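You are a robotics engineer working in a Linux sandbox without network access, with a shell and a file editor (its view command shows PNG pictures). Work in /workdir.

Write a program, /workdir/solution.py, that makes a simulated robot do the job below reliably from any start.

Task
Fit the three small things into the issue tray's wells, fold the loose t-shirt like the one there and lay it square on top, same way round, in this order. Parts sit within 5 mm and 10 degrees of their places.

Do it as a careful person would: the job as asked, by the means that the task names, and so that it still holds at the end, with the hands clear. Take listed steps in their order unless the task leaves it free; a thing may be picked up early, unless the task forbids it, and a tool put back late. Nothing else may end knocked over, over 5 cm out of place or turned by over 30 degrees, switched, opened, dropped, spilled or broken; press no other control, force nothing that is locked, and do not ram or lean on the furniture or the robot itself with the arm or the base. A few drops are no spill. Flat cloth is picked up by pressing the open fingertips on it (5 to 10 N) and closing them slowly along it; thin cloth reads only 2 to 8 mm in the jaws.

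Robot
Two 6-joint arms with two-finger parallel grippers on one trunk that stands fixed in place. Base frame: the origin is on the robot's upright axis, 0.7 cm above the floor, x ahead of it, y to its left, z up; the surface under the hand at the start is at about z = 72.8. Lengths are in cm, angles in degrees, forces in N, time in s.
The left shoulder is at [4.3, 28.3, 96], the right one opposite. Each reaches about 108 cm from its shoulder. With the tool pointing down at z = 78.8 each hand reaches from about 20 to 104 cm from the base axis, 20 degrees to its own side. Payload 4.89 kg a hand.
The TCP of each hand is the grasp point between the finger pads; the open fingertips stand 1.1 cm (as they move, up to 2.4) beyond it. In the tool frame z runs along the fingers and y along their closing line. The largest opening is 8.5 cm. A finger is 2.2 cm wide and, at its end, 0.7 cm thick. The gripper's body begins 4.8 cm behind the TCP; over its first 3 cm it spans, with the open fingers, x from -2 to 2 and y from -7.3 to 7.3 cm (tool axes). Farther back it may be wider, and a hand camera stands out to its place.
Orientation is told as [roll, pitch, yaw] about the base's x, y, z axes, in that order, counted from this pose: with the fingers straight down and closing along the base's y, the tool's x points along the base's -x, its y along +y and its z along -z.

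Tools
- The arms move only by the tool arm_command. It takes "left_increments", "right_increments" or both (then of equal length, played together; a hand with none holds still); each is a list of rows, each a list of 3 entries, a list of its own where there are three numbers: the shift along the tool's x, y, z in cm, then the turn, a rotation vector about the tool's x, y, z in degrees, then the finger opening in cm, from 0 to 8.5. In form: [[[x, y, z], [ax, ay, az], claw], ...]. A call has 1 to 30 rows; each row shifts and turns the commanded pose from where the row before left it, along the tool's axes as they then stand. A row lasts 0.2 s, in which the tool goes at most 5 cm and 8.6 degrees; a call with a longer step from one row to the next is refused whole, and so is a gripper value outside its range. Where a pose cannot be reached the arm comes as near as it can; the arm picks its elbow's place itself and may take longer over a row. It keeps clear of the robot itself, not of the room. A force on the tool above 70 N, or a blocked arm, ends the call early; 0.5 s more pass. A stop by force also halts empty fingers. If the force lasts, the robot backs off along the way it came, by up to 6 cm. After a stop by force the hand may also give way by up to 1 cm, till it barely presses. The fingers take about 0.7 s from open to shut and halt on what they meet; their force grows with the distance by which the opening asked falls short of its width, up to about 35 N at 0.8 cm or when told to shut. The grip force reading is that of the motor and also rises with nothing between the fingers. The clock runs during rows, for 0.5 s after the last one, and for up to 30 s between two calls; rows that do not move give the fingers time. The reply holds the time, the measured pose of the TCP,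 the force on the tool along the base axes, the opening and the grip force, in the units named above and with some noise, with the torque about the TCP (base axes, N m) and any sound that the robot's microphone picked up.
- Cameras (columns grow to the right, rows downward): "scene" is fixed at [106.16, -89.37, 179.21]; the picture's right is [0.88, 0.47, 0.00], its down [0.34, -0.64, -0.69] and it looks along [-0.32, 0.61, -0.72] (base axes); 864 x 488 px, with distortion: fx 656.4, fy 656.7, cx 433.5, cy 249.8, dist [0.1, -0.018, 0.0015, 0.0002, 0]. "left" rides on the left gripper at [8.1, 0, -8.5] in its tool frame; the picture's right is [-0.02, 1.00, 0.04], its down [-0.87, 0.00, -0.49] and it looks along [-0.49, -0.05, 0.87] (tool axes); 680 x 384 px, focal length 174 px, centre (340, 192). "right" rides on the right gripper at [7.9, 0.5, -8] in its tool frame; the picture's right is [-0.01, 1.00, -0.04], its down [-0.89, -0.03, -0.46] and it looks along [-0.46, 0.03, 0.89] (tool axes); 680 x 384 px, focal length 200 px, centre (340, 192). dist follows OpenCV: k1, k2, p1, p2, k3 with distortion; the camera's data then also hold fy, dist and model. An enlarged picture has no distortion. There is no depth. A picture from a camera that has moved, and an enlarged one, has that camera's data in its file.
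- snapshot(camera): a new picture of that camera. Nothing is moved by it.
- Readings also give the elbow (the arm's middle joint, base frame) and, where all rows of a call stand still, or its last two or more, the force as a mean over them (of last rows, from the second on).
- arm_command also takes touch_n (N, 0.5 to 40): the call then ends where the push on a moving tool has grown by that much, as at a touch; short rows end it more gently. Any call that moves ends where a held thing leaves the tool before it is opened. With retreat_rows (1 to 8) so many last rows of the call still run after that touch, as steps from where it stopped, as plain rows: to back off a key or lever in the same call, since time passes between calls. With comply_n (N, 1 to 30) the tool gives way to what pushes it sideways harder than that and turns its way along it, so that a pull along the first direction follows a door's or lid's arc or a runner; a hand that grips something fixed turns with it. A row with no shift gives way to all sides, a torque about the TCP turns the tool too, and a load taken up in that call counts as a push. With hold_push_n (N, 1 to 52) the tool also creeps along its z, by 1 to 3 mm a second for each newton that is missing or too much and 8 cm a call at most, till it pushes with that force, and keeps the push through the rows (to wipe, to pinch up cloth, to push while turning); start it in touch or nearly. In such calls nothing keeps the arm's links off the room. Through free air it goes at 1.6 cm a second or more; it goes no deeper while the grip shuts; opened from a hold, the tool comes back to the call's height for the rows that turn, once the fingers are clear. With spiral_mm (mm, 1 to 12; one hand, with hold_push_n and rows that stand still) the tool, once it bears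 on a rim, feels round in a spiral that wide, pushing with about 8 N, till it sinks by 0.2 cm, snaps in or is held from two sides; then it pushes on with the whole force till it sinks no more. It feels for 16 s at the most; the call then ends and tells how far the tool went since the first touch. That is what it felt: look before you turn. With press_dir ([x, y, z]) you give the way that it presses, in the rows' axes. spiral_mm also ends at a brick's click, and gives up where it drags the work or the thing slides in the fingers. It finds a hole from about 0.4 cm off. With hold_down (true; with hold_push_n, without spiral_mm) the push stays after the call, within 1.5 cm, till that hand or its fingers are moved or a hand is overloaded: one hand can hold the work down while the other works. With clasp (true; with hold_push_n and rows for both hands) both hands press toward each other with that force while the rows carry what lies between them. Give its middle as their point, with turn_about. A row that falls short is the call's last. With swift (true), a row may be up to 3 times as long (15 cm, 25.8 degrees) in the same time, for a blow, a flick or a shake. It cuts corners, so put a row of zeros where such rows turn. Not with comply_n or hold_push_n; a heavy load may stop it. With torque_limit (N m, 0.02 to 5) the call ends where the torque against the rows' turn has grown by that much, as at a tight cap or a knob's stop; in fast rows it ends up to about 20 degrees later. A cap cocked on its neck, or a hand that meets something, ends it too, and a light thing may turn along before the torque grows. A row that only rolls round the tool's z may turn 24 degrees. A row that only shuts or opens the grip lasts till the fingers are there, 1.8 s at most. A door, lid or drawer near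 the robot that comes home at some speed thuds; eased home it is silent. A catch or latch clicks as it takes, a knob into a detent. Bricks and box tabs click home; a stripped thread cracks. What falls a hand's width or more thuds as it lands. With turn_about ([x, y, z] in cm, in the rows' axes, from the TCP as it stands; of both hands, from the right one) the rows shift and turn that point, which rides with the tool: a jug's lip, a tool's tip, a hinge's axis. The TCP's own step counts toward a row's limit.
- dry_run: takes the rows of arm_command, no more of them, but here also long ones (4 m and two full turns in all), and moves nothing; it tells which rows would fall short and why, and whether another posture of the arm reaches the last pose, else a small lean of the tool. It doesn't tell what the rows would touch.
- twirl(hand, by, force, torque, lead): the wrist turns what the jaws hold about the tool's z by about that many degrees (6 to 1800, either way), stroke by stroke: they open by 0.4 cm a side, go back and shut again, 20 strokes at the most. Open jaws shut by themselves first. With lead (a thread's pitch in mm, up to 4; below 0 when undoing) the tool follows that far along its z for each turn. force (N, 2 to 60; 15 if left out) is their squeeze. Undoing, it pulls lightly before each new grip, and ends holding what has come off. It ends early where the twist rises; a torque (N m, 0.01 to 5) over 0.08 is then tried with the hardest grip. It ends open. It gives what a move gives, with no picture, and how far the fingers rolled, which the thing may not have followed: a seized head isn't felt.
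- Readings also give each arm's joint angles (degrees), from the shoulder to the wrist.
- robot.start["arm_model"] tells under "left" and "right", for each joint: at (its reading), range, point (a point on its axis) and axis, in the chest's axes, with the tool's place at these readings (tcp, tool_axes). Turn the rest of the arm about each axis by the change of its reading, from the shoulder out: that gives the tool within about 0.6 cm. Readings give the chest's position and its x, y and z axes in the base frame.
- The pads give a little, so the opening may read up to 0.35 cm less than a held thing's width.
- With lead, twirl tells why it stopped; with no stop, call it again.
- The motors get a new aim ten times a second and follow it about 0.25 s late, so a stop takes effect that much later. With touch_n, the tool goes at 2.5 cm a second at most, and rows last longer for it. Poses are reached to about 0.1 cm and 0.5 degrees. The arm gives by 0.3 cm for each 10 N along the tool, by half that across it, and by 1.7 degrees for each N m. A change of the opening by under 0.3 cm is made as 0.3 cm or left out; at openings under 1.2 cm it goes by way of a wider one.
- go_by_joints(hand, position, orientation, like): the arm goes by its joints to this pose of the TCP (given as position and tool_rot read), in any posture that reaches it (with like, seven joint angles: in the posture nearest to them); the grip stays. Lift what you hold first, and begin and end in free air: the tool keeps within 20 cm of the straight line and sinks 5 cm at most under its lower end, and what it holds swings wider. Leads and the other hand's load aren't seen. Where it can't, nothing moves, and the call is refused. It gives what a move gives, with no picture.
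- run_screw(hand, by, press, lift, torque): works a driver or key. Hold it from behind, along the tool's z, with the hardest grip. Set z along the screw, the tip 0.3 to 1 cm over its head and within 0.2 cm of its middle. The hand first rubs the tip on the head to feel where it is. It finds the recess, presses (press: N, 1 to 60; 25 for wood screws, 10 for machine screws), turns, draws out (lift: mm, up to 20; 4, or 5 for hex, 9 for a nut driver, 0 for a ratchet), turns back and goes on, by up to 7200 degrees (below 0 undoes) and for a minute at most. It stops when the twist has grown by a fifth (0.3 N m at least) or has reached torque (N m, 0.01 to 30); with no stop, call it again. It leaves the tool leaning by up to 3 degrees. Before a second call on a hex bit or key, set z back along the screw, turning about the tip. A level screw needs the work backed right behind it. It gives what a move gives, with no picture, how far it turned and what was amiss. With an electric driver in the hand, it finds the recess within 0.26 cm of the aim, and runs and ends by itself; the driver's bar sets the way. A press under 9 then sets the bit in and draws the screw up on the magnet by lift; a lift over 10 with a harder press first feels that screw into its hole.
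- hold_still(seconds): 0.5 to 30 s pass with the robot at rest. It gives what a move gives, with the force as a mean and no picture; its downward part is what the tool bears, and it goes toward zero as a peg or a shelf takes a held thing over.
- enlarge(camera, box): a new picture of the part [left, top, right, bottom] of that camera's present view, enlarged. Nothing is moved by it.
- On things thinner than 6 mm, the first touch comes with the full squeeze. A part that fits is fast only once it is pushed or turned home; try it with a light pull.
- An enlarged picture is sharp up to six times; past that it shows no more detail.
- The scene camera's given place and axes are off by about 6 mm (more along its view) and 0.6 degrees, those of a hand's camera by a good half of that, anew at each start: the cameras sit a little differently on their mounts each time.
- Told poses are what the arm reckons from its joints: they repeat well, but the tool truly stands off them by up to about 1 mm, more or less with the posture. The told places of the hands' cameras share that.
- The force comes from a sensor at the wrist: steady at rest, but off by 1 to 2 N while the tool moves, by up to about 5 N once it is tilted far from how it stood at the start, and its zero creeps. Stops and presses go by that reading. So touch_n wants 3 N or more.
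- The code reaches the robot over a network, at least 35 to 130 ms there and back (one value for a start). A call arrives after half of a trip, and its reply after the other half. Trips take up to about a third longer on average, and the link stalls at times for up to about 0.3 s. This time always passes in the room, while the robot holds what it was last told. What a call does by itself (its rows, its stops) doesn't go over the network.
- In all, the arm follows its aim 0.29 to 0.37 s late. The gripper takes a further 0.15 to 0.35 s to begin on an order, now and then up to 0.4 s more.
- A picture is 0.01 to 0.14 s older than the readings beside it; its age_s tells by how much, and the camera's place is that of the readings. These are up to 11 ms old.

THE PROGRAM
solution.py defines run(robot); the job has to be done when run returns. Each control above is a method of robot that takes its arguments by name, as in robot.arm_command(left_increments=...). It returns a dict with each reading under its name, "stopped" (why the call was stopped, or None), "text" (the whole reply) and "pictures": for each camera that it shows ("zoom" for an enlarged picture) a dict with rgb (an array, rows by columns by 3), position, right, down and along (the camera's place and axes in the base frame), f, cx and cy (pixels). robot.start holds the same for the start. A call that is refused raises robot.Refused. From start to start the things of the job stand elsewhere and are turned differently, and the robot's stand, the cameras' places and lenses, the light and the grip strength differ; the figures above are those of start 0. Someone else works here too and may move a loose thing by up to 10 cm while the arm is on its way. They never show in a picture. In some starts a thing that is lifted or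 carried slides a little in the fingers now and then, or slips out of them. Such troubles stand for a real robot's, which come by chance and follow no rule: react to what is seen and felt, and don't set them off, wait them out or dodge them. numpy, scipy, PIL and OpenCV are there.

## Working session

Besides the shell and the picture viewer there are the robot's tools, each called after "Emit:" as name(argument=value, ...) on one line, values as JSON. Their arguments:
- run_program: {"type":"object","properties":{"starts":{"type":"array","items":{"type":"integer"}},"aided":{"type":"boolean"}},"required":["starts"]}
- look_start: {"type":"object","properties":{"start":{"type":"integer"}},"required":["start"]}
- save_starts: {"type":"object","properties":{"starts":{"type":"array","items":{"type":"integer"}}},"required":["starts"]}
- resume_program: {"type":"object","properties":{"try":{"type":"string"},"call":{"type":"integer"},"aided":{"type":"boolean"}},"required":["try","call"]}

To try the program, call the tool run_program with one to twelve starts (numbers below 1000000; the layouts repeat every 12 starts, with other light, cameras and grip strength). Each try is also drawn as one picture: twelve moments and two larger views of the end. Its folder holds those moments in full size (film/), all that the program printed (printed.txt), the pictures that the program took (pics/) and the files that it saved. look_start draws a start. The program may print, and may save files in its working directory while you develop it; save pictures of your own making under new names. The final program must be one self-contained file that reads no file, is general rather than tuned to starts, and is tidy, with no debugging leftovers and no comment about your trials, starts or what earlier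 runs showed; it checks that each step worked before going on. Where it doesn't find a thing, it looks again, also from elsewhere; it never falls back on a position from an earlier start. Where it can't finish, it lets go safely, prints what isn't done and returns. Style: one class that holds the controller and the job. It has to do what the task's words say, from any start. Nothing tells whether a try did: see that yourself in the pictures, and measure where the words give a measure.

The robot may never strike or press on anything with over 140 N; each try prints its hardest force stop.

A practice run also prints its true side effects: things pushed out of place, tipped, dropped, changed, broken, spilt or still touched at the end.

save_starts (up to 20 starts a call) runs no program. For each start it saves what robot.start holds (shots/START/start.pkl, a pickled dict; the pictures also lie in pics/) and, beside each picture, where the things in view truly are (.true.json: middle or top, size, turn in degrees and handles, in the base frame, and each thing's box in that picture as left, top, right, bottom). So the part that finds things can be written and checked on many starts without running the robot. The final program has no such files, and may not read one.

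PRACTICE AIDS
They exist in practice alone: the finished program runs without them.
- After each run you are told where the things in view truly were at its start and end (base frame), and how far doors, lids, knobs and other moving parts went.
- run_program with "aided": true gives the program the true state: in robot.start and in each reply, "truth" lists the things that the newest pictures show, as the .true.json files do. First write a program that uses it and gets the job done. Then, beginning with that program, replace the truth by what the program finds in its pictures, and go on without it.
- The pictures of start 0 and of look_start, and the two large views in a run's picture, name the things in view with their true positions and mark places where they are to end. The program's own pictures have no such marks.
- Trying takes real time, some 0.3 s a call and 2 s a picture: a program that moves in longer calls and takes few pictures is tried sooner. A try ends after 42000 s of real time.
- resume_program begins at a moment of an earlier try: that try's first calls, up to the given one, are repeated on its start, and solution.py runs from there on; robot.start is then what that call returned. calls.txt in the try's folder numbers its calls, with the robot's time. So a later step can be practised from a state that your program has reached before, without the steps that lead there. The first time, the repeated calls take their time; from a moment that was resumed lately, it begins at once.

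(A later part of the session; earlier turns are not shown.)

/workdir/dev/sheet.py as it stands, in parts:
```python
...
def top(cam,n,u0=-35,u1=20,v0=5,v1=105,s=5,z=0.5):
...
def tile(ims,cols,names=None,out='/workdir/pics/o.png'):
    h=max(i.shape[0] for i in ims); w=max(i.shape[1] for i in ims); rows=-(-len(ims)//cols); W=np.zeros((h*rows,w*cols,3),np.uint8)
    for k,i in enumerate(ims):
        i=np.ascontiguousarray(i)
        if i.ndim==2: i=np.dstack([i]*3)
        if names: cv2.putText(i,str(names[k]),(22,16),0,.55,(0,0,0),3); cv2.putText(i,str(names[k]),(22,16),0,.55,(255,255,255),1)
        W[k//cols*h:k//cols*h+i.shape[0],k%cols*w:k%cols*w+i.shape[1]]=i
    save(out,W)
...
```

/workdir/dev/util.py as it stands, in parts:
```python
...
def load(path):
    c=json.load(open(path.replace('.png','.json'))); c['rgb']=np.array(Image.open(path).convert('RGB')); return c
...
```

Emit:
run_program(starts=[3,12,24,31,38,39,43,45,58,16,49,34], aided=true)

```text
start 3: the program crashed; ended at 100 s after 56 calls; force stops 0; side effects: none; picture: runs/010_start3/film.png
truly, at the start (base frame, cm): log book middle [70.0, 30.8, 74.4], turned -92.0 degrees; earpiece case middle [93.0, -20.7, 74.7], turned -58.0 degrees; torch middle [85.4, -22.4, 78.1], turned -106.0 degrees; yellow t-shirt middle [86.6, 10.9, 73.9], its own corners (two of the hem, then the upper outer ends) [[109.6, 37.3, 73.7], [106.1, -12.4, 73.7], [71.6, -24.8, 73.8], [103.4, 39.6, 73.8]], the middle of its top edge [99.3, 1.3, 74.1], 61% lying open; issue tray middle [87.0, -47.3, 74.6], turned -94.0 degrees; folded yellow t-shirt middle [91.6, -47.6, 74.8]
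truly, at the end (base frame, cm): log book middle [66.2, -35.7, 75.0], turned -94.0 degrees; earpiece case middle [65.5, -46.8, 75.3], turned -60.0 degrees; torch middle [64.8, -56.8, 78.7], turned -106.0 degrees; yellow t-shirt middle [78.7, 5.2, 74.5], its own corners (two of the hem, then the upper outer ends) [[102.2, 29.3, 73.6], [91.6, -18.8, 73.7], [77.5, -14.7, 73.9], [90.1, 12.7, 74.1]], the middle of its top edge [75.9, -7.5, 74.1], 44% lying open; issue tray middle [87.0, -47.3, 74.6], turned -94.0 degrees; folded yellow t-shirt middle [91.6, -47.6, 74.8]
Traceback (most recent call last):
  File "solution.py", line 346, in run
    lay(c,V,straighten(c,V))
    ~~~^^^^^^^^^^^^^^^^^^^^^
  File "solution.py", line 324, in lay
    P=cloth_points(c.seenzoom,c.o,c.psi,box=(-30.3,22,19,100)); vf=t['neck'][1]-13.3; ue=np.median(profile(P,1,vf-3,vf+3,-1)[:,1])
                                                                                                   ~~~~~~~~~~~~~~~~~~~~~~~~~^^^^^
IndexError: too many indices for array: array is 1-dimensional, but 2 were indexed

start 12: the program ran to its end; ended at 171 s after 95 calls; force stops 0; side effects: none; picture: runs/010_start12/film.png
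truly, at the start (base frame, cm): log book middle [69.2, 30.0, 73.7], turned -82.0 degrees; earpiece case middle [94.9, -23.9, 74.0], turned -130.0 degrees; torch middle [85.1, -25.2, 77.5], turned -109.0 degrees; yellow t-shirt middle [86.3, 11.0, 73.3], its own corners (two of the hem, then the upper outer ends) [[110.0, 36.6, 73.0], [105.1, -12.9, 73.0], [70.3, -24.4, 73.1], [103.9, 39.1, 73.1]], the middle of its top edge [98.7, 1.0, 73.4], 61% lying open; issue tray middle [85.1, -47.3, 73.9], turned -96.0 degrees; folded yellow t-shirt middle [89.7, -47.7, 74.2]
truly, at the end (base frame, cm): log book middle [64.1, -33.7, 74.3], turned -100.0 degrees; earpiece case middle [62.4, -44.6, 74.6], turned -133.0 degrees; torch middle [60.8, -54.3, 78.1], turned -113.0 degrees; yellow t-shirt middle [89.1, -48.5, 76.4], its own corners (two of the hem, then the upper outer ends) [[105.1, -50.1, 75.2], [103.6, -56.8, 75.2], [94.4, -44.2, 76.1], [94.1, -53.9, 75.3]], the middle of its top edge [104.7, -51.5, 76.2], 26% lying open; folded yellow t-shirt middle [88.3, -47.9, 74.2]; issue tray middle [83.7, -47.1, 73.9], turned -100.0 degrees

start 24: the program ran to its end; ended at 152 s after 86 calls; force stops 0; side effects: none; picture: runs/010_start24/film.png
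truly, at the start (base frame, cm): log book middle [69.2, 30.0, 73.7], turned -82.0 degrees; earpiece case middle [94.9, -23.9, 74.0], turned -130.0 degrees; torch middle [85.1, -25.2, 77.5], turned -109.0 degrees; yellow t-shirt middle [86.3, 11.0, 73.3], its own corners (two of the hem, then the upper outer ends) [[110.0, 36.6, 73.0], [105.1, -12.9, 73.0], [70.3, -24.4, 73.1], [103.9, 39.1, 73.1]], the middle of its top edge [98.7, 1.0, 73.4], 61% lying open; cleaning cloth middle [17.9, -88.1, 72.9], its own corners [[30.5, -74.7, 72.9], [5.5, -75.4, 72.9], [5.8, -100.6, 72.9], [30.8, -100.0, 73.0]], 100% lying open
truly, at the end (base frame, cm): log book middle [64.1, -34.4, 74.3], turned -97.0 degrees; earpiece case middle [62.9, -45.4, 74.6], turned -130.0 degrees; torch middle [85.7, -11.9, 74.4], turned 159.0 degrees; yellow t-shirt middle [86.1, -48.0, 76.5], its own corners (two of the hem, then the upper outer ends) [[100.5, -50.7, 75.3], [100.7, -54.5, 75.3], [90.6, -42.3, 76.3], [90.1, -54.1, 75.3]], the middle of its top edge [102.5, -51.1, 75.5], 26% lying open; folded yellow t-shirt middle [88.9, -47.5, 74.2]; issue tray middle [84.4, -47.0, 73.9], turned -97.0 degrees

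start 31: the program crashed; ended at 108 s after 67 calls; force stops 0; side effects: steward base was pushed out of place; staff pile was pushed out of place; picture: runs/010_start31/film.png
truly, at the start (base frame, cm): log book middle [69.7, 28.1, 75.2], turned -89.0 degrees; earpiece case middle [92.0, -15.0, 75.5], turned -90.0 degrees; torch middle [85.8, -22.8, 79.0], turned -71.0 degrees; yellow t-shirt middle [85.8, 12.7, 74.8], its own corners (two of the hem, then the upper outer ends) [[108.4, 39.4, 74.5], [105.6, -10.3, 74.5], [71.3, -23.2, 74.6], [102.2, 41.6, 74.6]], the middle of its top edge [98.6, 3.3, 74.9], 61% lying open; issue tray middle [87.0, -45.5, 75.4], turned -93.0 degrees
truly, at the end (base frame, cm): log book middle [55.0, -21.3, 75.8], turned -92.0 degrees; earpiece case middle [54.9, -32.2, 76.1], turned -86.0 degrees; torch middle [54.4, -42.3, 79.6], turned -70.0 degrees; yellow t-shirt middle [75.6, 14.5, 75.2], its own corners (two of the hem, then the upper outer ends) [[93.4, 38.3, 74.5], [92.3, -9.7, 74.5], [80.9, -13.8, 74.4], [84.1, 41.9, 74.4]], the middle of its top edge [83.6, 12.9, 74.9], 51% lying open; folded yellow t-shirt middle [80.9, -32.1, 75.7]; issue tray middle [76.3, -31.9, 75.4], turned -92.0 degrees
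Traceback (most recent call last):
  File "solution.py", line 346, in run
    lay(c,V,straighten(c,V))
    ~~~^^^^^^^^^^^^^^^^^^^^^
  File "solution.py", line 329, in lay
    c.pinch({'right':(*far,0),'left':(*near,0)},w,6,top=0.6)
    ~~~~~~~^^^^^^^^^^^^^^^^^^^^^^^^^^^^^^^^^^^^^^^^^^^^^^^^^
  File "solution.py", line 272, in pinch
    s.play({h:[(p,R,w[h])]*4+[(p,R,w[h]*(1-k/rows)) for k in range(1,rows+1)] for h,(p,R) in G.items()},'pinch',hold_push_n=push,**kw)
    ~~~~~~^^^^^^^^^^^^^^^^^^^^^^^^^^^^^^^^^^^^^^^^^^^^^^^^^^^^^^^^^^^^^^^^^^^^^^^^^^^^^^^^^^^^^^^^^^^^^^^^^^^^^^^^^^^^^^^^^^^^^^^^^^^^
  File "solution.py", line 238, in play
    ok=K.play(s,part,tag,**kw)
  File "solution.py", line 38, in play
    s.last = s.r.arm_command(**args, **kw)
             ~~~~~~~~~~~~~~~^^^^^^^^^^^^^^
Refused: row 1 steps farther than a row can; nothing moved

start 38: the program ran to its end; ended at 143 s after 86 calls; force stops 0; side effects: none; picture: runs/010_start38/film.png
truly, at the start (base frame, cm): log book middle [66.8, 20.0, 74.4], turned -89.0 degrees; earpiece case middle [89.8, -24.7, 74.7], turned -105.0 degrees; torch middle [82.9, -30.4, 78.1], turned -94.0 degrees; yellow t-shirt middle [85.5, 6.5, 73.9], its own corners (two of the hem, then the upper outer ends) [[110.6, 30.8, 73.7], [103.0, -18.4, 73.7], [67.6, -27.9, 73.8], [104.6, 33.6, 73.8]], the middle of its top edge [97.4, -4.2, 74.1], 61% lying open; issue tray middle [81.1, -51.7, 74.6], turned -99.0 degrees; folded yellow t-shirt middle [85.7, -52.3, 74.8]
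truly, at the end (base frame, cm): log book middle [61.0, -37.9, 75.0], turned -100.0 degrees; earpiece case middle [59.0, -48.7, 75.3], turned -103.0 degrees; torch middle [81.9, -18.2, 78.1], turned 166.0 degrees; yellow t-shirt middle [82.6, -52.9, 76.9], its own corners (two of the hem, then the upper outer ends) [[98.2, -53.4, 76.0], [98.8, -61.0, 76.0], [88.3, -47.9, 76.8], [85.4, -58.1, 75.9]], the middle of its top edge [99.4, -57.2, 76.6], 28% lying open; folded yellow t-shirt middle [84.8, -52.4, 74.8]; issue tray middle [80.3, -51.6, 74.6], turned -101.0 degrees; new speaker middle [89.7, 42.8, 74.1], turned -102.0 degrees

start 39: the program ran to its end; ended at 142 s after 86 calls; force stops 0; side effects: none; picture: runs/010_start39/film.png
truly, at the start (base frame, cm): log book middle [70.0, 30.8, 74.4], turned -92.0 degrees; earpiece case middle [93.0, -20.7, 74.7], turned -58.0 degrees; torch middle [85.4, -22.4, 78.1], turned -106.0 degrees; yellow t-shirt middle [86.6, 10.9, 73.9], its own corners (two of the hem, then the upper outer ends) [[109.6, 37.2, 73.7], [106.1, -12.4, 73.7], [71.6, -24.8, 73.8], [103.4, 39.5, 73.8]], the middle of its top edge [99.3, 1.2, 74.1], 61% lying open; issue tray middle [87.0, -47.4, 74.6], turned -94.0 degrees; folded yellow t-shirt middle [91.6, -47.7, 74.8]
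truly, at the end (base frame, cm): log book middle [65.8, -34.4, 75.0], turned -98.0 degrees; earpiece case middle [64.3, -45.3, 75.3], turned -64.0 degrees; torch middle [63.1, -55.3, 78.7], turned -110.0 degrees; yellow t-shirt middle [86.6, -48.0, 77.0], its own corners (two of the hem, then the upper outer ends) [[102.0, -47.8, 76.0], [102.0, -55.1, 76.0], [91.9, -43.4, 76.8], [89.0, -54.2, 75.8]], the middle of its top edge [103.8, -49.8, 76.6], 27% lying open; folded yellow t-shirt middle [90.4, -47.8, 74.8]; issue tray middle [85.8, -47.2, 74.6], turned -98.0 degrees; new speaker middle [80.2, 53.2, 74.1], turned -141.0 degrees

start 43: the program crashed; ended at 109 s after 67 calls; force stops 0; side effects: steward base was pushed out of place; staff pile was pushed out of place; picture: runs/010_start43/film.png
truly, at the start (base frame, cm): log book middle [69.7, 28.1, 75.2], turned -89.0 degrees; earpiece case middle [92.0, -15.0, 75.5], turned -90.0 degrees; torch middle [85.8, -22.8, 79.0], turned -71.0 degrees; yellow t-shirt middle [85.8, 12.7, 74.8], its own corners (two of the hem, then the upper outer ends) [[108.4, 39.4, 74.5], [105.6, -10.3, 74.5], [71.3, -23.2, 74.6], [102.2, 41.6, 74.6]], the middle of its top edge [98.6, 3.3, 74.9], 61% lying open; cleaning cloth middle [21.6, -89.1, 74.4], its own corners [[33.6, -75.2, 74.4], [8.7, -76.9, 74.4], [10.1, -102.1, 74.4], [35.0, -100.4, 74.5]], 100% lying open
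truly, at the end (base frame, cm): log book middle [52.6, -20.3, 75.8], turned -96.0 degrees; earpiece case middle [51.8, -31.3, 76.1], turned -90.0 degrees; torch middle [50.7, -41.3, 79.6], turned -73.0 degrees; yellow t-shirt middle [73.5, 16.1, 75.1], its own corners (two of the hem, then the upper outer ends) [[91.8, 40.1, 74.5], [89.2, -9.3, 74.5], [78.8, -14.2, 74.4], [81.2, 49.6, 74.4]], the middle of its top edge [82.2, 15.6, 74.9], 54% lying open; folded yellow t-shirt middle [77.8, -33.0, 75.7]; issue tray middle [73.2, -32.5, 75.4], turned -96.0 degrees
Traceback (most recent call last):
  File "solution.py", line 346, in run
    lay(c,V,straighten(c,V))
    ~~~^^^^^^^^^^^^^^^^^^^^^
  File "solution.py", line 329, in lay
    c.pinch({'right':(*far,0),'left':(*near,0)},w,6,top=0.6)
    ~~~~~~~^^^^^^^^^^^^^^^^^^^^^^^^^^^^^^^^^^^^^^^^^^^^^^^^^
  File "solution.py", line 272, in pinch
    s.play({h:[(p,R,w[h])]*4+[(p,R,w[h]*(1-k/rows)) for k in range(1,rows+1)] for h,(p,R) in G.items()},'pinch',hold_push_n=push,**kw)
    ~~~~~~^^^^^^^^^^^^^^^^^^^^^^^^^^^^^^^^^^^^^^^^^^^^^^^^^^^^^^^^^^^^^^^^^^^^^^^^^^^^^^^^^^^^^^^^^^^^^^^^^^^^^^^^^^^^^^^^^^^^^^^^^^^^
  File "solution.py", line 238, in play
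    ok=K.play(s,part,tag,**kw)
  File "solution.py", line 38, in play
    s.last = s.r.arm_command(**args, **kw)
             ~~~~~~~~~~~~~~~^^^^^^^^^^^^^^
Refused: row 1 steps farther than a row can; nothing moved

start 45: the program ran to its end; ended at 138 s after 86 calls; force stops 0; side effects: none; picture: runs/010_start45/film.png
truly, at the start (base frame, cm): log book middle [69.5, 24.8, 74.1], turned -126.0 degrees; earpiece case middle [94.9, -26.3, 74.4], turned -85.0 degrees; torch middle [85.6, -25.4, 77.8], turned -62.0 degrees; yellow t-shirt middle [87.0, 9.9, 73.6], its own corners (two of the hem, then the upper outer ends) [[111.1, 35.1, 73.3], [105.4, -14.3, 73.3], [70.4, -25.2, 73.4], [105.0, 37.7, 73.4]], the middle of its top edge [99.2, -0.4, 73.8], 61% lying open; issue tray middle [84.8, -48.4, 74.3], turned -97.0 degrees; folded yellow t-shirt middle [89.4, -48.9, 74.5]
truly, at the end (base frame, cm): log book middle [64.2, -34.9, 74.7], turned -100.0 degrees; earpiece case middle [62.4, -45.6, 75.0], turned -88.0 degrees; torch middle [60.8, -55.5, 78.4], turned -65.0 degrees; yellow t-shirt middle [86.9, -50.3, 76.8], its own corners (two of the hem, then the upper outer ends) [[101.4, -52.5, 75.6], [102.1, -57.9, 75.6], [92.4, -49.0, 76.5], [89.6, -56.5, 75.6]], the middle of its top edge [102.9, -52.4, 76.4], 26% lying open; folded yellow t-shirt middle [88.4, -49.1, 74.5]; issue tray middle [83.8, -48.4, 74.3], turned -100.0 degrees; new speaker middle [88.8, 48.5, 73.8], turned -50.0 degrees

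start 58: the program ran to its end; ended at 141 s after 86 calls; force stops 0; side effects: none; picture: runs/010_start58/film.png
truly, at the start (base frame, cm): log book middle [67.1, 31.0, 73.8], turned -67.0 degrees; earpiece case middle [91.8, -23.4, 74.1], turned -97.0 degrees; torch middle [92.1, -15.6, 77.5], turned -111.0 degrees; yellow t-shirt middle [85.5, 12.1, 73.3], its own corners (two of the hem, then the upper outer ends) [[108.2, 38.7, 73.0], [105.2, -11.0, 73.0], [70.8, -23.7, 73.2], [102.0, 40.9, 73.2]], the middle of its top edge [98.3, 2.6, 73.5], 61% lying open; issue tray middle [86.4, -46.1, 74.0], turned -94.0 degrees; folded yellow t-shirt middle [91.0, -46.4, 74.2]
truly, at the end (base frame, cm): log book middle [65.0, -33.6, 74.4], turned -96.0 degrees; earpiece case middle [63.7, -44.6, 74.7], turned -97.0 degrees; torch middle [62.9, -54.6, 78.1], turned -114.0 degrees; yellow t-shirt middle [87.7, -46.7, 76.3], its own corners (two of the hem, then the upper outer ends) [[102.9, -46.2, 75.3], [104.0, -51.9, 75.4], [92.9, -41.8, 76.2], [91.8, -52.3, 75.3]], the middle of its top edge [104.9, -48.9, 75.9], 28% lying open; folded yellow t-shirt middle [90.0, -46.4, 74.2]; issue tray middle [85.4, -45.9, 74.0], turned -96.0 degrees; new speaker middle [88.3, 48.6, 73.5], turned -53.0 degrees

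start 16: the program ran to its end; ended at 156 s after 91 calls; force stops 0; side effects: none; picture: runs/010_start16/film.png
truly, at the start (base frame, cm): log book middle [65.4, 29.3, 73.5], turned -78.0 degrees; earpiece case middle [95.2, -19.6, 73.8], turned -79.0 degrees; torch middle [86.1, -20.9, 77.3], turned -125.0 degrees; yellow t-shirt middle [85.5, 14.5, 73.1], its own corners (two of the hem, then the upper outer ends) [[107.2, 41.9, 72.8], [106.1, -7.8, 72.8], [72.2, -21.9, 72.9], [100.9, 43.9, 72.9]], the middle of its top edge [98.6, 5.5, 73.2], 61% lying open; issue tray middle [88.7, -43.6, 73.7], turned -91.0 degrees; folded yellow t-shirt middle [93.3, -43.7, 74.0]
truly, at the end (base frame, cm): log book middle [66.9, -32.0, 74.1], turned -94.0 degrees; earpiece case middle [66.3, -43.0, 74.4], turned -82.0 degrees; torch middle [65.4, -53.0, 77.9], turned -127.0 degrees; yellow t-shirt middle [90.6, -44.6, 76.6], its own corners (two of the hem, then the upper outer ends) [[106.0, -45.5, 75.1], [106.7, -51.8, 75.1], [94.5, -40.3, 76.4], [95.2, -47.1, 75.0]], the middle of its top edge [107.0, -45.5, 76.2], 25% lying open; folded yellow t-shirt middle [92.3, -43.8, 74.0]; issue tray middle [87.7, -43.5, 73.7], turned -94.0 degrees

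start 49: the program ran to its end; ended at 155 s after 86 calls; force stops 0; side effects: none; picture: runs/010_start49/film.png
truly, at the start (base frame, cm): log book middle [65.4, 26.2, 75.1], turned -97.0 degrees; earpiece case middle [93.4, -15.5, 75.4], turned -85.0 degrees; torch middle [80.3, -20.1, 78.8], turned -106.0 degrees; yellow t-shirt middle [84.3, 16.3, 74.7], its own corners (two of the hem, then the upper outer ends) [[106.5, 43.3, 74.4], [104.5, -6.4, 74.4], [70.4, -19.9, 74.5], [100.2, 45.5, 74.5]], the middle of its top edge [97.3, 7.1, 74.8], 61% lying open; issue tray middle [86.6, -41.9, 75.3], turned -92.0 degrees
truly, at the end (base frame, cm): log book middle [64.8, -29.8, 75.7], turned -94.0 degrees; earpiece case middle [64.1, -40.7, 76.0], turned -90.0 degrees; torch middle [63.4, -50.7, 79.4], turned -112.0 degrees; yellow t-shirt middle [83.9, -40.2, 78.2], its own corners (two of the hem, then the upper outer ends) [[88.4, -48.7, 77.1], [85.0, -35.3, 78.4], [92.2, -35.0, 77.1], [91.4, -47.0, 76.6]], the middle of its top edge [104.2, -43.8, 76.7], 28% lying open; folded yellow t-shirt middle [90.2, -41.9, 75.5]; issue tray middle [85.6, -41.5, 75.3], turned -94.0 degrees

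start 34: the program crashed; ended at 125 s after 76 calls; force stops 0; side effects: steward base was pushed out of place; staff pile was pushed out of place; picture: runs/010_start34/film.png
truly, at the start (base frame, cm): log book middle [67.1, 31.0, 73.8], turned -67.0 degrees; earpiece case middle [91.8, -23.4, 74.1], turned -97.0 degrees; torch middle [92.1, -15.6, 77.5], turned -111.0 degrees; yellow t-shirt middle [85.5, 12.1, 73.3], its own corners (two of the hem, then the upper outer ends) [[108.2, 38.7, 73.0], [105.2, -11.0, 73.0], [70.8, -23.7, 73.2], [102.0, 40.9, 73.2]], the middle of its top edge [98.3, 2.6, 73.5], 61% lying open; issue tray middle [86.4, -46.1, 74.0], turned -94.0 degrees; folded yellow t-shirt middle [91.0, -46.4, 74.2]
truly, at the end (base frame, cm): log book middle [52.8, -22.0, 74.4], turned -91.0 degrees; earpiece case middle [52.8, -33.0, 74.7], turned -92.0 degrees; torch middle [52.9, -43.0, 78.1], turned -111.0 degrees; yellow t-shirt middle [76.9, 4.3, 73.9], its own corners (two of the hem, then the upper outer ends) [[98.2, 30.7, 73.0], [91.4, -14.6, 73.1], [79.1, -12.5, 74.0], [90.6, 15.5, 73.5]], the middle of its top edge [71.8, -6.9, 73.4], 43% lying open; issue tray middle [74.4, -32.1, 74.0], turned -90.0 degrees; folded yellow t-shirt middle [79.0, -32.2, 74.2]
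Traceback (most recent call last):
  File "solution.py", line 346, in run
    lay(c,V,straighten(c,V))
    ~~~^^^^^^^^^^^^^^^^^^^^^
  File "solution.py", line 329, in lay
    c.pinch({'right':(*far,0),'left':(*near,0)},w,6,top=0.6)
    ~~~~~~~^^^^^^^^^^^^^^^^^^^^^^^^^^^^^^^^^^^^^^^^^^^^^^^^^
  File "solution.py", line 272, in pinch
    s.play({h:[(p,R,w[h])]*4+[(p,R,w[h]*(1-k/rows)) for k in range(1,rows+1)] for h,(p,R) in G.items()},'pinch',hold_push_n=push,**kw)
    ~~~~~~^^^^^^^^^^^^^^^^^^^^^^^^^^^^^^^^^^^^^^^^^^^^^^^^^^^^^^^^^^^^^^^^^^^^^^^^^^^^^^^^^^^^^^^^^^^^^^^^^^^^^^^^^^^^^^^^^^^^^^^^^^^^
  File "solution.py", line 238, in play
    ok=K.play(s,part,tag,**kw)
  File "solution.py", line 38, in play
    s.last = s.r.arm_command(**args, **kw)
             ~~~~~~~~~~~~~~~^^^^^^^^^^^^^^
Refused: row 1 steps farther than a row can; nothing moved
```

```bash
cd /workdir; for s in 3 12 16 24 31 34 38 39 43 45 49 58; do echo == $s; grep -h -E 'PINCH|SHORT|MOVED|TIGHT|stop=s' runs/010_start$s/log.txt | grep -v 'seat stop' | sed -e "s/'left'/L/g; s/'right'/R/g" | cut -c1-230 | head -9; done; python - <<'E'
import sys; sys.path.insert(0,'dev')
from sheet import *
ims=[];nm=[]
for n in (12,16,24,38,39,45,49,58):
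    fs=sorted(glob.glob(f'runs/010_start{n}/pics/*_zoom.png'))
    ims.append(top(load(fs[2]),n,-28,32,-25,25,7,4)); nm.append(n)
tile(ims,4,nm,'pics/o1.png')
E
python dev/sheet.py top 010 0 -34 20 15 102 4 0.8 4
```

```text
== 3
PINCH {L: 3, R: 4.5} 7 {L: 0.64, R: 0.39}
PINCH {L: 2.3, R: 4.5} 7 {L: 0.17}
== 12
PINCH {L: 2.5, R: 4.5} 7 {L: 0.0, R: 0.4}
PINCH {L: 3.2, R: 4.5} 7 {L: 0.71}
PINCH {L: 2.5, R: 4.5} 7 {L: 0.09}
PINCH {L: 3.2, R: 4.5} 7 {L: 0.28}
PINCH {R: 6, L: 6} 7 {R: 0.71, L: 0.81}
== 16
PINCH {L: 3, R: 4.5} 7 {L: 0.19, R: 0.38}
PINCH {R: 6, L: 6} 7 {R: 0.67, L: 0.7}
SHORT ['left hand out of reach, approached as far as the arm can: row 8 (row 8: the arm would meet the other arm; short by 1.7 cm and 2.0 degrees)', 'right hand out of reach, approached as far as the arm can: row 8 (row 8: the arm
SHORT ['left hand out of reach, approached as far as the arm can: row 1 (row 1: the arm would meet the other arm; short by 1.1 cm and 2.0 degrees)', "left joints allow a turn about the tool's z of: [210.0, -70.0]", "right joints a
SHORT ['left hand out of reach, approached as far as the arm can: row 14 (row 14: the arm would meet the other arm; short by 2.7 cm and 4.0 degrees)', 'right hand out of reach, approached as far as the arm can: row 14 (row 14: the
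SHORT ['left hand out of reach, approached as far as the arm can: row 1 (row 1: the arm would meet the other arm; short by 1.9 cm and 3.0 degrees)', 'right hand out of reach, approached as far as the arm can: row 1 (row 1: the arm
SHORT ['left hand out of reach, approached as far as the arm can: row 1 (row 1: the arm would meet the other arm; short by 1.7 cm and 3.0 degrees)', 'right hand out of reach, approached as far as the arm can: row 1 (row 1: the arm
SHORT ['left hand out of reach, approached as far as the arm can: row 1 (row 1: the arm would meet the other arm; short by 1.8 cm and 3.0 degrees)', 'right hand out of reach, approached as far as the arm can: row 1 (row 1: the arm
== 24
[  29.6 t=15.6] move stop=stopped in row 3 (right hand): the held thing left the tool; the commanded pose is now the measured one 
PINCH {L: 3.5, R: 4.5} 7 {L: 0.36, R: 0.36}
PINCH {R: 6, L: 6} 7 {R: 0.67, L: 0.67}
== 31
PINCH {L: 2, R: 4.5} 7 {L: 0.0, R: 0.36}
PINCH {L: 2.7, R: 4.5} 7 {L: 0.13}
[1614.6 t=107.8] to pinch stop=stopped in row 10 (left hand): the arm was blocked (arm near the other arm); the commanded pose is now the measured one 
== 34
PINCH {L: 2, R: 4.5} 7 {L: 0.03, R: 0.41}
PINCH {L: 2.7, R: 4.5} 7 {L: 0.08}
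PINCH {L: 3.4000000000000004, R: 4.5} 7 {L: 0.84}
PINCH {L: 2.7, R: 4.5} 7 {L: 0.0}
[1423.5 t=90.1] carry stop=stopped in row 4 (left hand): the held thing left the tool; the commanded pose is now the measured one 
SHORT ['left hand out of reach, approached as far as the arm can: row 4 (row 4: the arm would meet the other arm; short by 1.4 cm and 1.0 degrees)', 'right hand out of reach, approached as far as the arm can: row 4 (row 4: the arm
SHORT ['left hand out of reach, approached as far as the arm can: row 1 (row 1: the arm would meet the other arm; short by 1.9 cm and 3.0 degrees)', 'right hand out of reach, approached as far as the arm can: row 1 (row 1: the arm
SHORT ['left hand out of reach, approached as far as the arm can: row 1 (row 1: the arm would meet the other arm; short by 0.9 cm and 1.0 degrees)', 'right hand out of reach, approached as far as the arm can: row 1 (row 1: the arm
SHORT ['left hand out of reach, approached as far as the arm can: row 1 (row 1: the arm would meet the other arm; short by 0.9 cm and 1.0 degrees)', 'right hand out of reach, approached as far as the arm can: row 1 (row 1: the arm
== 38
[  10.6 t=11.4] move stop=stopped in row 3 (right hand): the held thing left the tool; the commanded pose is now the measured one 
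PINCH {L: 3, R: 4.5} 7 {L: 0.33, R: 0.4}
PINCH {R: 6, L: 6} 7 {R: 0.68, L: 0.72}
== 39
PINCH {L: 4, R: 4.5} 7 {L: 0.41, R: 0.41}
PINCH {R: 5, L: 5} 7 {R: 0.65, L: 0.76}
== 43
PINCH {L: 3, R: 4.5} 5 {L: 0.19, R: 0.34}
SHORT ['left hand out of reach, approached as far as the arm can: row 9 (row 9: the arm would meet the other arm; short by 0.4 cm and 0.0 degrees)', "left joints allow a turn about the tool's z of: [190.0, -150.0]", "right joints 
SHORT ['left hand out of reach, approached as far as the arm can: row 1 (row 1: the arm would meet the other arm; short by 3.5 cm and 1.0 degrees)', "left joints allow a turn about the tool's z of: [190.0, -150.0]", "right joints 
SHORT ['left hand out of reach, approached as far as the arm can: row 1 (row 1: the arm would meet the other arm; short by 2.7 cm and 0.0 degrees)', "left joints allow a turn about the tool's z of: [40.0, -150.0]", "right joints a
SHORT ['left hand out of reach, approached as far as the arm can: row 1 (row 1: the arm would meet the other arm; short by 2.9 cm and 0.0 degrees)', 'right hand out of reach, approached as far as the arm can: row 1 (row 1: the arm
== 45
PINCH {L: 2.5, R: 4.5} 7 {L: 0.2, R: 0.4}
PINCH {R: 7, L: 7} 7 {R: 0.76, L: 0.73}
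== 49
PINCH {L: 2.5, R: 4.5} 9 {L: 0.17, R: 0.41}
PINCH {R: 5, L: 5} 7 {R: 0.61, L: 0.87}
== 58
PINCH {L: 3.5, R: 4.5} 5 {L: 0.29, R: 0.36}
PINCH {R: 6, L: 6} 7 {R: 0.68, L: 0.76}
```

View /workdir/pics/o1.png

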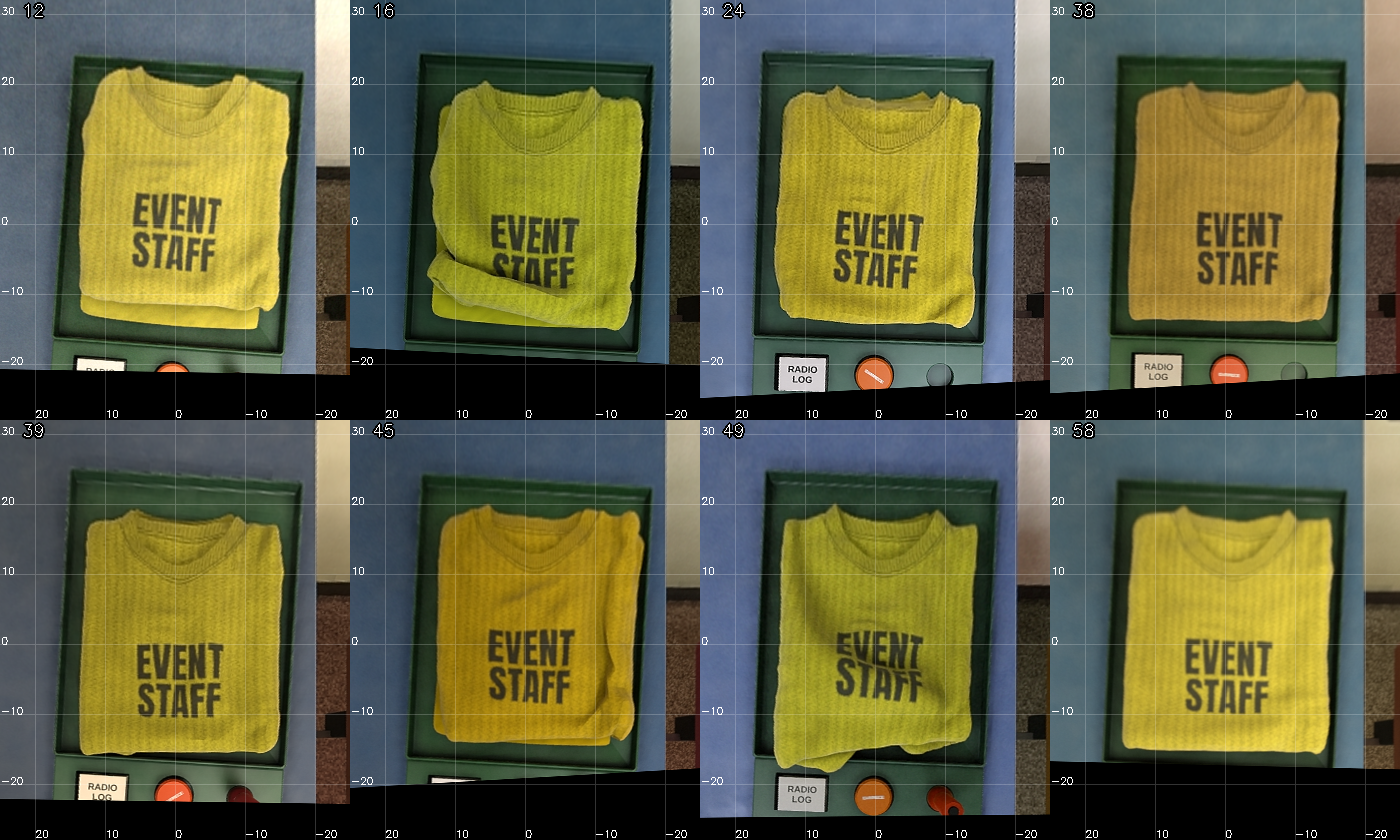

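View /workdir/pics/o.png

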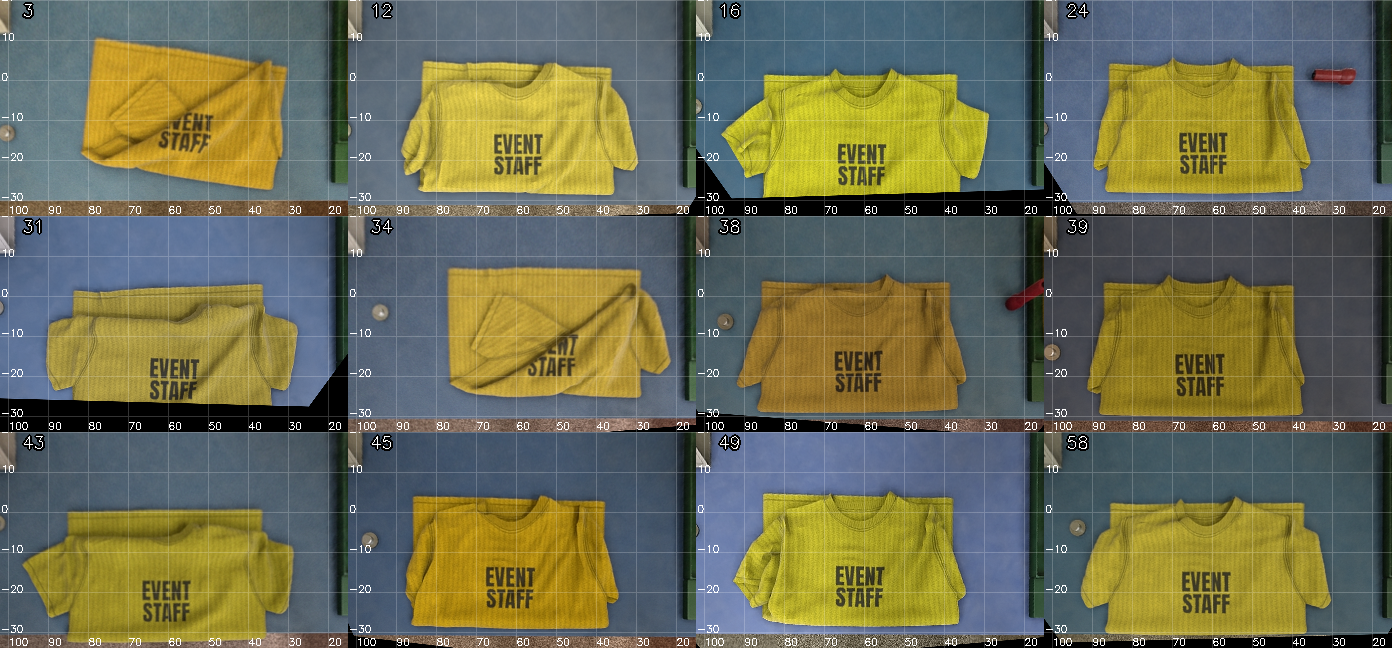

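```bash
cd /workdir && for s in 39 58; do echo == $s; grep -h -E 'SEE|TRAY|^line' runs/010_start$s/log.txt | sed -e "s/'oc': //" | cut -c3-270; done; sed -n '/^line/,/SEE H2/p' runs/010_start39/log.txt | grep -v -E 'SEE|TRAY' | cut -c1-100; grep -h -A3 SHORT runs/010_start16/log.txt | head -4 | cut -c1-900;  grep -h -B4 SHORT runs/010_start16/log.txt | grep -v SHORT | head -12| cut -c1-120; grep '^line' runs/010_start*/log.txt
```

```text
== 39
SEE start {[[16.6, 86.0, 0.2], [16.6, 36.3, 0.2], [-17.0, 21.5, 0.3], [10.2, 87.8, 0.3]], 'neck': [8.8, 49.3, 0.6], 'co': [[-19.5, 20.6, 0.3], [16.6, 36.3, 0.2], [16.6, 86.0, 0.2], [-14.6, 85.7, 1.3]]} top 2.1 0.61 {}
SEE raised {[[17.4, 84.8, 0.1], [14.9, 37.0, 0.2], [-19.9, 42.2, 10.3], [-18.1, 81.0, 10.9]], 'neck': [-15.9, 61.6, 21.8], 'co': [[14.9, 37.0, 0.2], [17.4, 84.8, 0.1], [-18.4, 87.8, 8.8], [-21.7, 36.4, 8.7]]} top 27.3 0.56 {}
SEE pulled {[[2.6, 87.2, 0.2], [2.5, 39.8, 0.2], [-36.7, 42.7, 6.8], [-35.9, 81.2, 7.8]], 'neck': [-35.7, 61.6, 18.0], 'co': [[-38.0, 37.1, 7.3], [2.5, 39.8, 0.2], [2.6, 87.2, 0.2], [-38.1, 86.9, 9.1]]} top 23.2 0.63 {}
SEE H1 {[[3.3, 87.1, 0.1], [2.8, 39.6, 0.2], [-16.8, 41.6, 0.6], [-16.8, 83.6, 0.8]], 'neck': [3.0, 63.1, 0.8], 'co': [[-29.0, 37.9, 0.9], [2.8, 39.6, 0.2], [3.3, 87.1, 0.1], [-29.0, 87.5, 0.1]]} top 3.4 0.46 {}
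ne [-3.17758996e-02  4.97653601e+01] [-27.6         49.76536011]
AY [-11.3  13.    1.1] 2.0363583486263366 [-6.7 13.2  1.3] {'torch': ([-32.4, 1.3, 5.2], 0)}
SEE lifted {[[1.4, 43.0, 15.7], [1.6, 42.0, 44.1], [-10.2, 40.7, 32.9], [-10.9, 45.7, 6.4]], 'neck': [2.2, 44.3, 41.9], 'co': [[-30.4, 39.2, 43.5], [4.0, 44.0, 49.9], [4.1, 45.9, 34.2], [-30.0, 47.5, 18.3]]} top 54.8 0.07 {}
SEE up {[[4.3, 4.1, 17.5], [6.5, 3.6, 45.7], [-6.8, 2.0, 36.3], [-7.2, 3.7, 8.4]], 'neck': [7.0, 5.9, 43.4], 'co': [[-24.7, -0.9, 21.5], [9.2, 5.8, 51.3], [8.5, 7.6, 35.6], [-25.4, 5.3, 54.6]]} top 57.3 0.06 {}
SEE flap laid {[[4.8, 15.0, 2.5], [5.9, 25.1, 20.6], [-5.8, 22.6, 9.4], [-7.1, 6.7, 2.5]], 'neck': [6.3, 28.4, 17.8], 'co': [[-21.5, 12.3, 2.7], [4.6, 13.8, 3.0], [7.6, 30.3, 10.0], [-26.7, 26.8, 7.6]]} top 31.1 0.17 {}
SEE laid {[[4.7, 15.0, 2.5], [5.9, 7.7, 2.5], [-6.0, 17.6, 3.3], [-7.1, 6.6, 2.3]], 'neck': [6.8, 13.2, 3.1], 'co': [[-24.8, -0.3, 4.3], [6.8, 2.1, 5.7], [4.9, 26.6, 4.3], [-27.7, 24.0, 3.4]]} top 8.2 0.25 {}
SEE H2 {[[4.7, 15.0, 2.5], [5.9, 7.8, 2.5], [-6.0, 17.7, 3.3], [-7.1, 6.6, 2.3]], 'neck': [6.8, 13.3, 3.1], 'co': [[-24.5, -0.9, 5.0], [5.8, 0.1, 3.7], [4.9, 26.7, 4.2], [-27.6, 24.2, 3.4]]} top 6.8 0.27 {}
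SEE end {[[15.0, 0.7, 2.5], [15.5, -6.6, 2.5], [4.6, 4.3, 3.3], [2.5, -6.6, 2.3]], 'neck': [16.9, -1.2, 3.1], 'co': [[-15.6, -12.5, 5.0], [14.7, -14.3, 3.6], [16.3, 12.3, 4.2], [-16.3, 12.7, 3.4]]} top 6.8 0.27 {}
AY [-1.2  0.1  1.1] -3.9636416513736634 [ 3.4 -0.2  1.3] {'torch': ([-23.3, -9.6, 5.2], 0)}
== 58
SEE start {[[16.7, 86.0, 0.1], [16.7, 36.2, 0.1], [-16.9, 21.4, 0.3], [10.3, 87.8, 0.3]], 'neck': [8.9, 49.3, 0.6], 'co': [[-19.5, 20.6, 0.3], [16.7, 36.2, 0.1], [16.7, 86.0, 0.1], [-14.5, 85.7, 1.3]]} top 2.1 0.61 {}
SEE raised {[[17.1, 84.9, 0.1], [15.8, 36.1, 0.2], [-16.9, 40.3, 13.7], [-18.7, 85.5, 13.9]], 'neck': [-15.2, 61.8, 20.2], 'co': [[-25.4, 33.8, 9.8], [15.8, 36.1, 0.2], [17.1, 84.9, 0.1], [-25.0, 91.2, 12.2]]} top 27.2 0.58 {}
SEE pulled {[[2.1, 86.4, 0.1], [2.1, 37.3, 0.1], [-35.1, 39.3, 10.5], [-38.9, 85.9, 9.8]], 'neck': [-35.3, 61.8, 16.1], 'co': [[-43.0, 34.4, 6.1], [2.1, 37.3, 0.1], [2.1, 86.4, 0.1], [-44.8, 90.5, 8.1]]} top 23.2 0.65 {}
SEE H1 {[[2.2, 86.4, 0.1], [2.4, 37.3, 0.2], [-11.2, 39.4, 0.4], [-12.7, 84.1, 0.6]], 'neck': [0.6, 61.7, 0.6], 'co': [[-30.4, 37.0, 0.5], [2.4, 37.3, 0.2], [2.2, 86.4, 0.1], [-30.3, 86.7, 1.1]]} top 2.8 0.52 {}
ne [-2.41936669 48.44716888] [-27.8         48.44716888]
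AY [-11.4  12.9   1.1] 1.4543064648255637 [-6.8 13.1  1.3] {'torch': ([-32.6, 1.5, 5.2], 0)}
SEE lifted {[[0.1, 38.1, 16.3], [0.9, 40.3, 43.7], [-11.1, 39.6, 33.7], [-10.0, 44.9, 6.4]], 'neck': [1.2, 42.1, 42.2], 'co': [[0.1, 37.3, 17.3], [3.6, 42.7, 34.5], [-30.9, 46.3, 16.3], [-31.2, 38.8, 43.3]]} top 55.6 0.09 {}
SEE up {[[6.5, 6.5, 17.9], [8.0, 3.6, 45.6], [-5.0, 2.5, 36.6], [-4.5, 6.6, 8.7]], 'neck': [8.2, 5.7, 44.0], 'co': [[-21.0, -2.6, 49.4], [10.3, 5.6, 51.9], [10.4, 6.5, 36.2], [-25.3, 5.7, 19.4]]} top 57.7 0.07 {}
SEE flap laid {[[6.0, 14.8, 2.5], [7.7, 26.4, 18.4], [-4.3, 25.2, 8.7], [-4.5, 7.6, 3.3]], 'neck': [8.0, 28.2, 16.9], 'co': [[-19.6, 13.7, 2.7], [6.0, 14.8, 2.5], [10.3, 29.6, 9.3], [-24.6, 30.2, 8.9]]} top 30.6 0.17 {}
SEE laid {[[6.0, 14.9, 2.4], [7.9, 9.3, 2.5], [-4.5, 18.0, 3.3], [-4.3, 7.4, 2.4]], 'neck': [8.3, 12.3, 3.0], 'co': [[-24.2, 0.2, 4.1], [8.2, 1.1, 4.6], [6.2, 26.6, 4.4], [-25.6, 24.9, 4.5]]} top 8.4 0.26 {}
SEE H2 {[[6.0, 14.9, 2.4], [7.8, 9.4, 2.5], [-4.5, 18.1, 3.3], [-4.2, 7.5, 2.4]], 'neck': [8.4, 12.4, 3.0], 'co': [[-24.4, -0.9, 5.2], [8.1, 0.1, 3.1], [6.2, 26.8, 4.3], [-25.6, 25.0, 4.6]]} top 6.6 0.28 {}
SEE end {[[16.5, 0.9, 2.4], [17.9, -4.7, 2.5], [6.2, 4.7, 3.3], [5.8, -5.9, 2.4]], 'neck': [18.6, -1.7, 3.0], 'co': [[17.6, -14.1, 3.0], [17.5, 12.7, 4.3], [-14.4, 13.1, 4.6], [-15.0, -12.8, 5.2]]} top 6.6 0.28 {}
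AY [-1.   0.1  1.1] -2.5456935351744363 [ 3.6 -0.1  1.3] {'torch': ([-22.9, -9.9, 5.2], 0)}
line [-3.17758996e-02  4.97653601e+01] [-27.6         49.76536011]
[ 992.7 t=86.8] to rim stop=None 
     r [78.14, -29.61, 76.63] [-0.1, -0.1, -3.9] F[0.1, -1.3, 0.1] w2.65 g0.1 cmd[ 78.24 -29.49  76.
[ 995.7 t=88.2] rim stop=None 
     r [78.17, -29.48, 76.69] [0.1, -0.1, -4.0] F[-0.1, 2.7, 0.4] w0.41 g25.8 cmd[ 78.24 -29.49  76.
[1002.5 t=91.9] slide stop=None 
     r [67.25, -15.94, 76.7] [-0.2, -0.4, -3.2] F[3.0, -6.1, -0.2] w0.43 g26.2 cmd[ 67.18 -15.68  76
[1008.8 t=95.2] let go stop=None 
     r [67.12, -15.77, 88.62] [0.2, 0.0, -4.1] F[0.0, -0.4, 0.6] w2.19 g0.0 cmd[ 67.18 -15.68  88.8 
[1010.1 t=97.1] move stop=None 
     r [69.86, -34.33, 109.28] [0.2, -7.9, -4.0] F[-0.5, -0.5, 0.5] w6.08 g0.0 cmd[ 69.89 -34.16 109
[1014.3 t=99.9] move stop=None 
     l [59.49, 10.6, 93.36] [0.1, -10.1, -3.8] F[0.5, -0.7, 0.4] w5.0 g0.0 cmd[59.4  10.45 93.5 ]
[1032.0 t=103.2] to pinch stop=None 
     r [89.98, 2.15, 76.75] [0.1, -11.2, -4.2] F[-0.2, -0.2, 0.4] w5.08 g0.0 cmd[90.05  2.27 76.88] 
     l [63.07, 4.31, 76.62] [0.0, 0.0, -3.8] F[-0.7, -0.1, 0.2] w5.0 g0.1 cmd[62.97  4.18 76.71]
[1256.0 t=107.8] pinch stop=None 
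     r [90.16, 2.13, 76.41] [0.3, -11.6, -4.1] F[-0.5, -0.1, 6.4] w0.65 g23.0 cmd[90.05  2.27 76.88]
     l [63.1, 4.33, 76.33] [-0.3, 0.0, -3.8] F[0.2, -1.3, 7.6] w0.76 g22.1 cmd[62.97  4.18 76.71]
PINCH {'right': 5, 'left': 5} 7 {'right': 0.65, 'left': 0.76}
[1408.7 t=111.6] carry stop=None 
     r [87.67, -4.32, 127.97] [20.9, -32.9, -10.5] F[-1.2, 0.9, 0.1] w0.65 g22.6 cmd[ 87.7   -4.3  1
     l [61.07, -1.55, 127.98] [-2.7, -4.1, -3.7] F[1.0, -0.6, -0.5] w0.76 g21.8 cmd[ 61.09  -1.58 12
[1554.1 t=115.8] carry stop=None 
     r [90.46, -42.14, 129.98] [1.6, -31.0, -2.7] F[-2.3, -0.9, 0.8] w0.65 g22.2 cmd[ 90.47 -42.13 1
     l [62.62, -39.39, 129.59] [-60.6, -33.1, 17.9] F[5.1, -2.3, 1.1] w0.68 g18.2 cmd[ 62.61 -39.37 
[1730.4 t=119.2] carry stop=None 
     r [92.07, -20.92, 104.93] [2.8, -10.0, -2.3] F[-0.7, -0.3, -1.2] w0.65 g23.1 cmd[ 92.03 -20.95 
     l [64.49, -19.73, 104.98] [-2.8, -2.5, -1.6] F[0.3, -0.8, -0.3] w0.59 g17.1 cmd[ 64.5  -19.77 1
[1954.0 t=123.3] carry stop=None 
     r [91.58, -45.62, 81.25] [-0.1, 0.0, -1.9] F[0.1, -0.1, 0.2] w0.65 g22.5 cmd[ 91.59 -45.63  81.
     l [62.9, -43.44, 81.66] [-29.9, -19.5, 3.4] F[2.3, -1.6, 1.1] w0.57 g28.8 cmd[ 62.97 -43.5   81
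[2041.1 t=125.9] let go stop=None 
     l [62.81, -43.29, 93.71] [-29.9, -19.5, 3.4] F[2.4, -1.7, 0.6] w4.05 g0.0 cmd[ 62.83 -43.3   93
     r [91.57, -45.61, 93.33] [-0.1, -0.1, -1.9] F[-0.1, 0.5, -0.2] w4.05 g0.0 cmd[ 91.59 -45.63  93
[2043.9 t=129.5] over stop=None 
     r [72.64, -33.32, 111.39] [0.1, -11.8, -4.0] F[-0.2, 0.0, -0.7] w8.53 g0.0 cmd[ 72.61 -33.32 11
     l [66.95, 24.18, 103.55] [-0.3, -20.0, -30.1] F[1.3, -1.8, 0.2] w8.53 g0.0 cmd[ 66.99  24.19 10
SHORT ['left hand out of reach, approached as far as the arm can: row 8 (row 8: the arm would meet the other arm; short by 1.7 cm and 2.0 degrees)', 'right hand out of reach, approached as far as the arm can: row 8 (row 8: the arm would meet the other arm; short by 1.8 cm and 1.0 degrees)', "left joints allow a turn about the tool's z of: [210.0, -70.0]", "right joints allow a turn about the tool's z of: [170.0, -180.0]"] {'stopped': None, 'clock': 121.2, 'left hand out of reach, approached as far as the arm can': 'row 8 (row 8: the arm would meet the other arm; short by 1.7 cm and 2.0 degrees)', 'right hand out of reach, approached as far as the arm can': 'row 8 (row 8: the arm would meet the other arm; short by 1.8 cm and 1.0 degrees)', "left joints allow a turn about the tool's z of": [210.0, -70.0], "right joints allow a turn about the tool's z of": [170.0, -180.0]}
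[1810.1 t=122.2] carry stop=None 
     r [91.47, -23.43, 130.07] [9.3, -35.7, -2.9] F[-2.8, -1.4, 0.4] w0.67 g16.3 cmd[ 91.63 -38.65 129.22] 
     l [69.73, -21.0, 130.02] [-31.6, -27.9, 8.2] F[0.4, -0.3, 0.6] w0.64 g17.7 cmd[ 69.49 -36.81 128.33]
  SEE lifted {'oc': [[1.0, 37.9, 15.8], [1.1, 38.9, 45.4], [-11.2, 37.2, 34.1], [-11.1, 44.1, 6.3]], 'neck': [0.4, 41.0,
[1775.1 t=121.2] carry stop=None 
     r [91.53, -21.79, 130.0] [9.9, -36.0, -3.2] F[-3.7, -0.8, 0.1] w0.67 g16.6 cmd[ 91.63 -38.65 129.22] 
     l [69.72, -20.16, 129.94] [-30.1, -27.4, 7.5] F[0.7, -0.2, 0.1] w0.64 g17.8 cmd[ 69.49 -36.81 128.33]
[1810.1 t=122.2] carry stop=None 
     r [91.47, -23.43, 130.07] [9.3, -35.7, -2.9] F[-2.8, -1.4, 0.4] w0.67 g16.3 cmd[ 91.63 -38.65 129.22] 
     l [69.73, -21.0, 130.02] [-31.6, -27.9, 8.2] F[0.4, -0.3, 0.6] w0.64 g17.7 cmd[ 69.49 -36.81 128.33]
--
  SEE up {'oc': [[7.9, 2.4, 17.5], [8.8, 2.5, 47.9], [-4.8, 0.2, 37.5], [-3.9, 8.5, 8.4]], 'neck': [8.1, 5.2, 43.8], 'co
[2153.1 t=129.3] carry stop=None 
     r [92.54, -16.76, 103.52] [3.5, -12.1, -0.6] F[-1.4, -1.0, -0.1] w0.67 g16.8 cmd[ 92.43 -15.45 102.17] 
     l [70.69, -16.92, 104.11] [-5.3, -5.6, 0.0] F[0.6, 0.3, -0.1] w0.51 g31.9 cmd[ 70.82 -15.2  102.06]
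runs/010_start12/log.txt:line [-3.02050584 45.78535842] [-26.          45.78535842]
runs/010_start16/log.txt:line [-2.8324354  46.91845167] [-24.5         46.91845167]
runs/010_start24/log.txt:line [ 0.33541514 48.42880208] [-25.6         48.42880208]
runs/010_start31/log.txt:line [-9.67954889 44.81629399] [-24.9         44.81629399]
runs/010_start34/log.txt:line [-19.0645229   23.79947579] [-15.1         23.79947579]
runs/010_start38/log.txt:line [-0.52849996 47.99577218] [-26.3         47.99577218]
runs/010_start39/log.txt:line [-3.17758996e-02  4.97653601e+01] [-27.6         49.76536011]
runs/010_start43/log.txt:line [-11.22920423  47.43327093] [-27.8         47.43327093]
runs/010_start45/log.txt:line [-2.25112249 47.38582357] [-26.6         47.38582357]
runs/010_start49/log.txt:line [-0.4326614  47.25219874] [-25.8         47.25219874]
runs/010_start58/log.txt:line [-2.41936669 48.44716888] [-27.8         48.44716888]
```

```bash
cd /workdir && python dev/sheet.py seq 010_start38 scene 3 12
```

```text
(no output)
```

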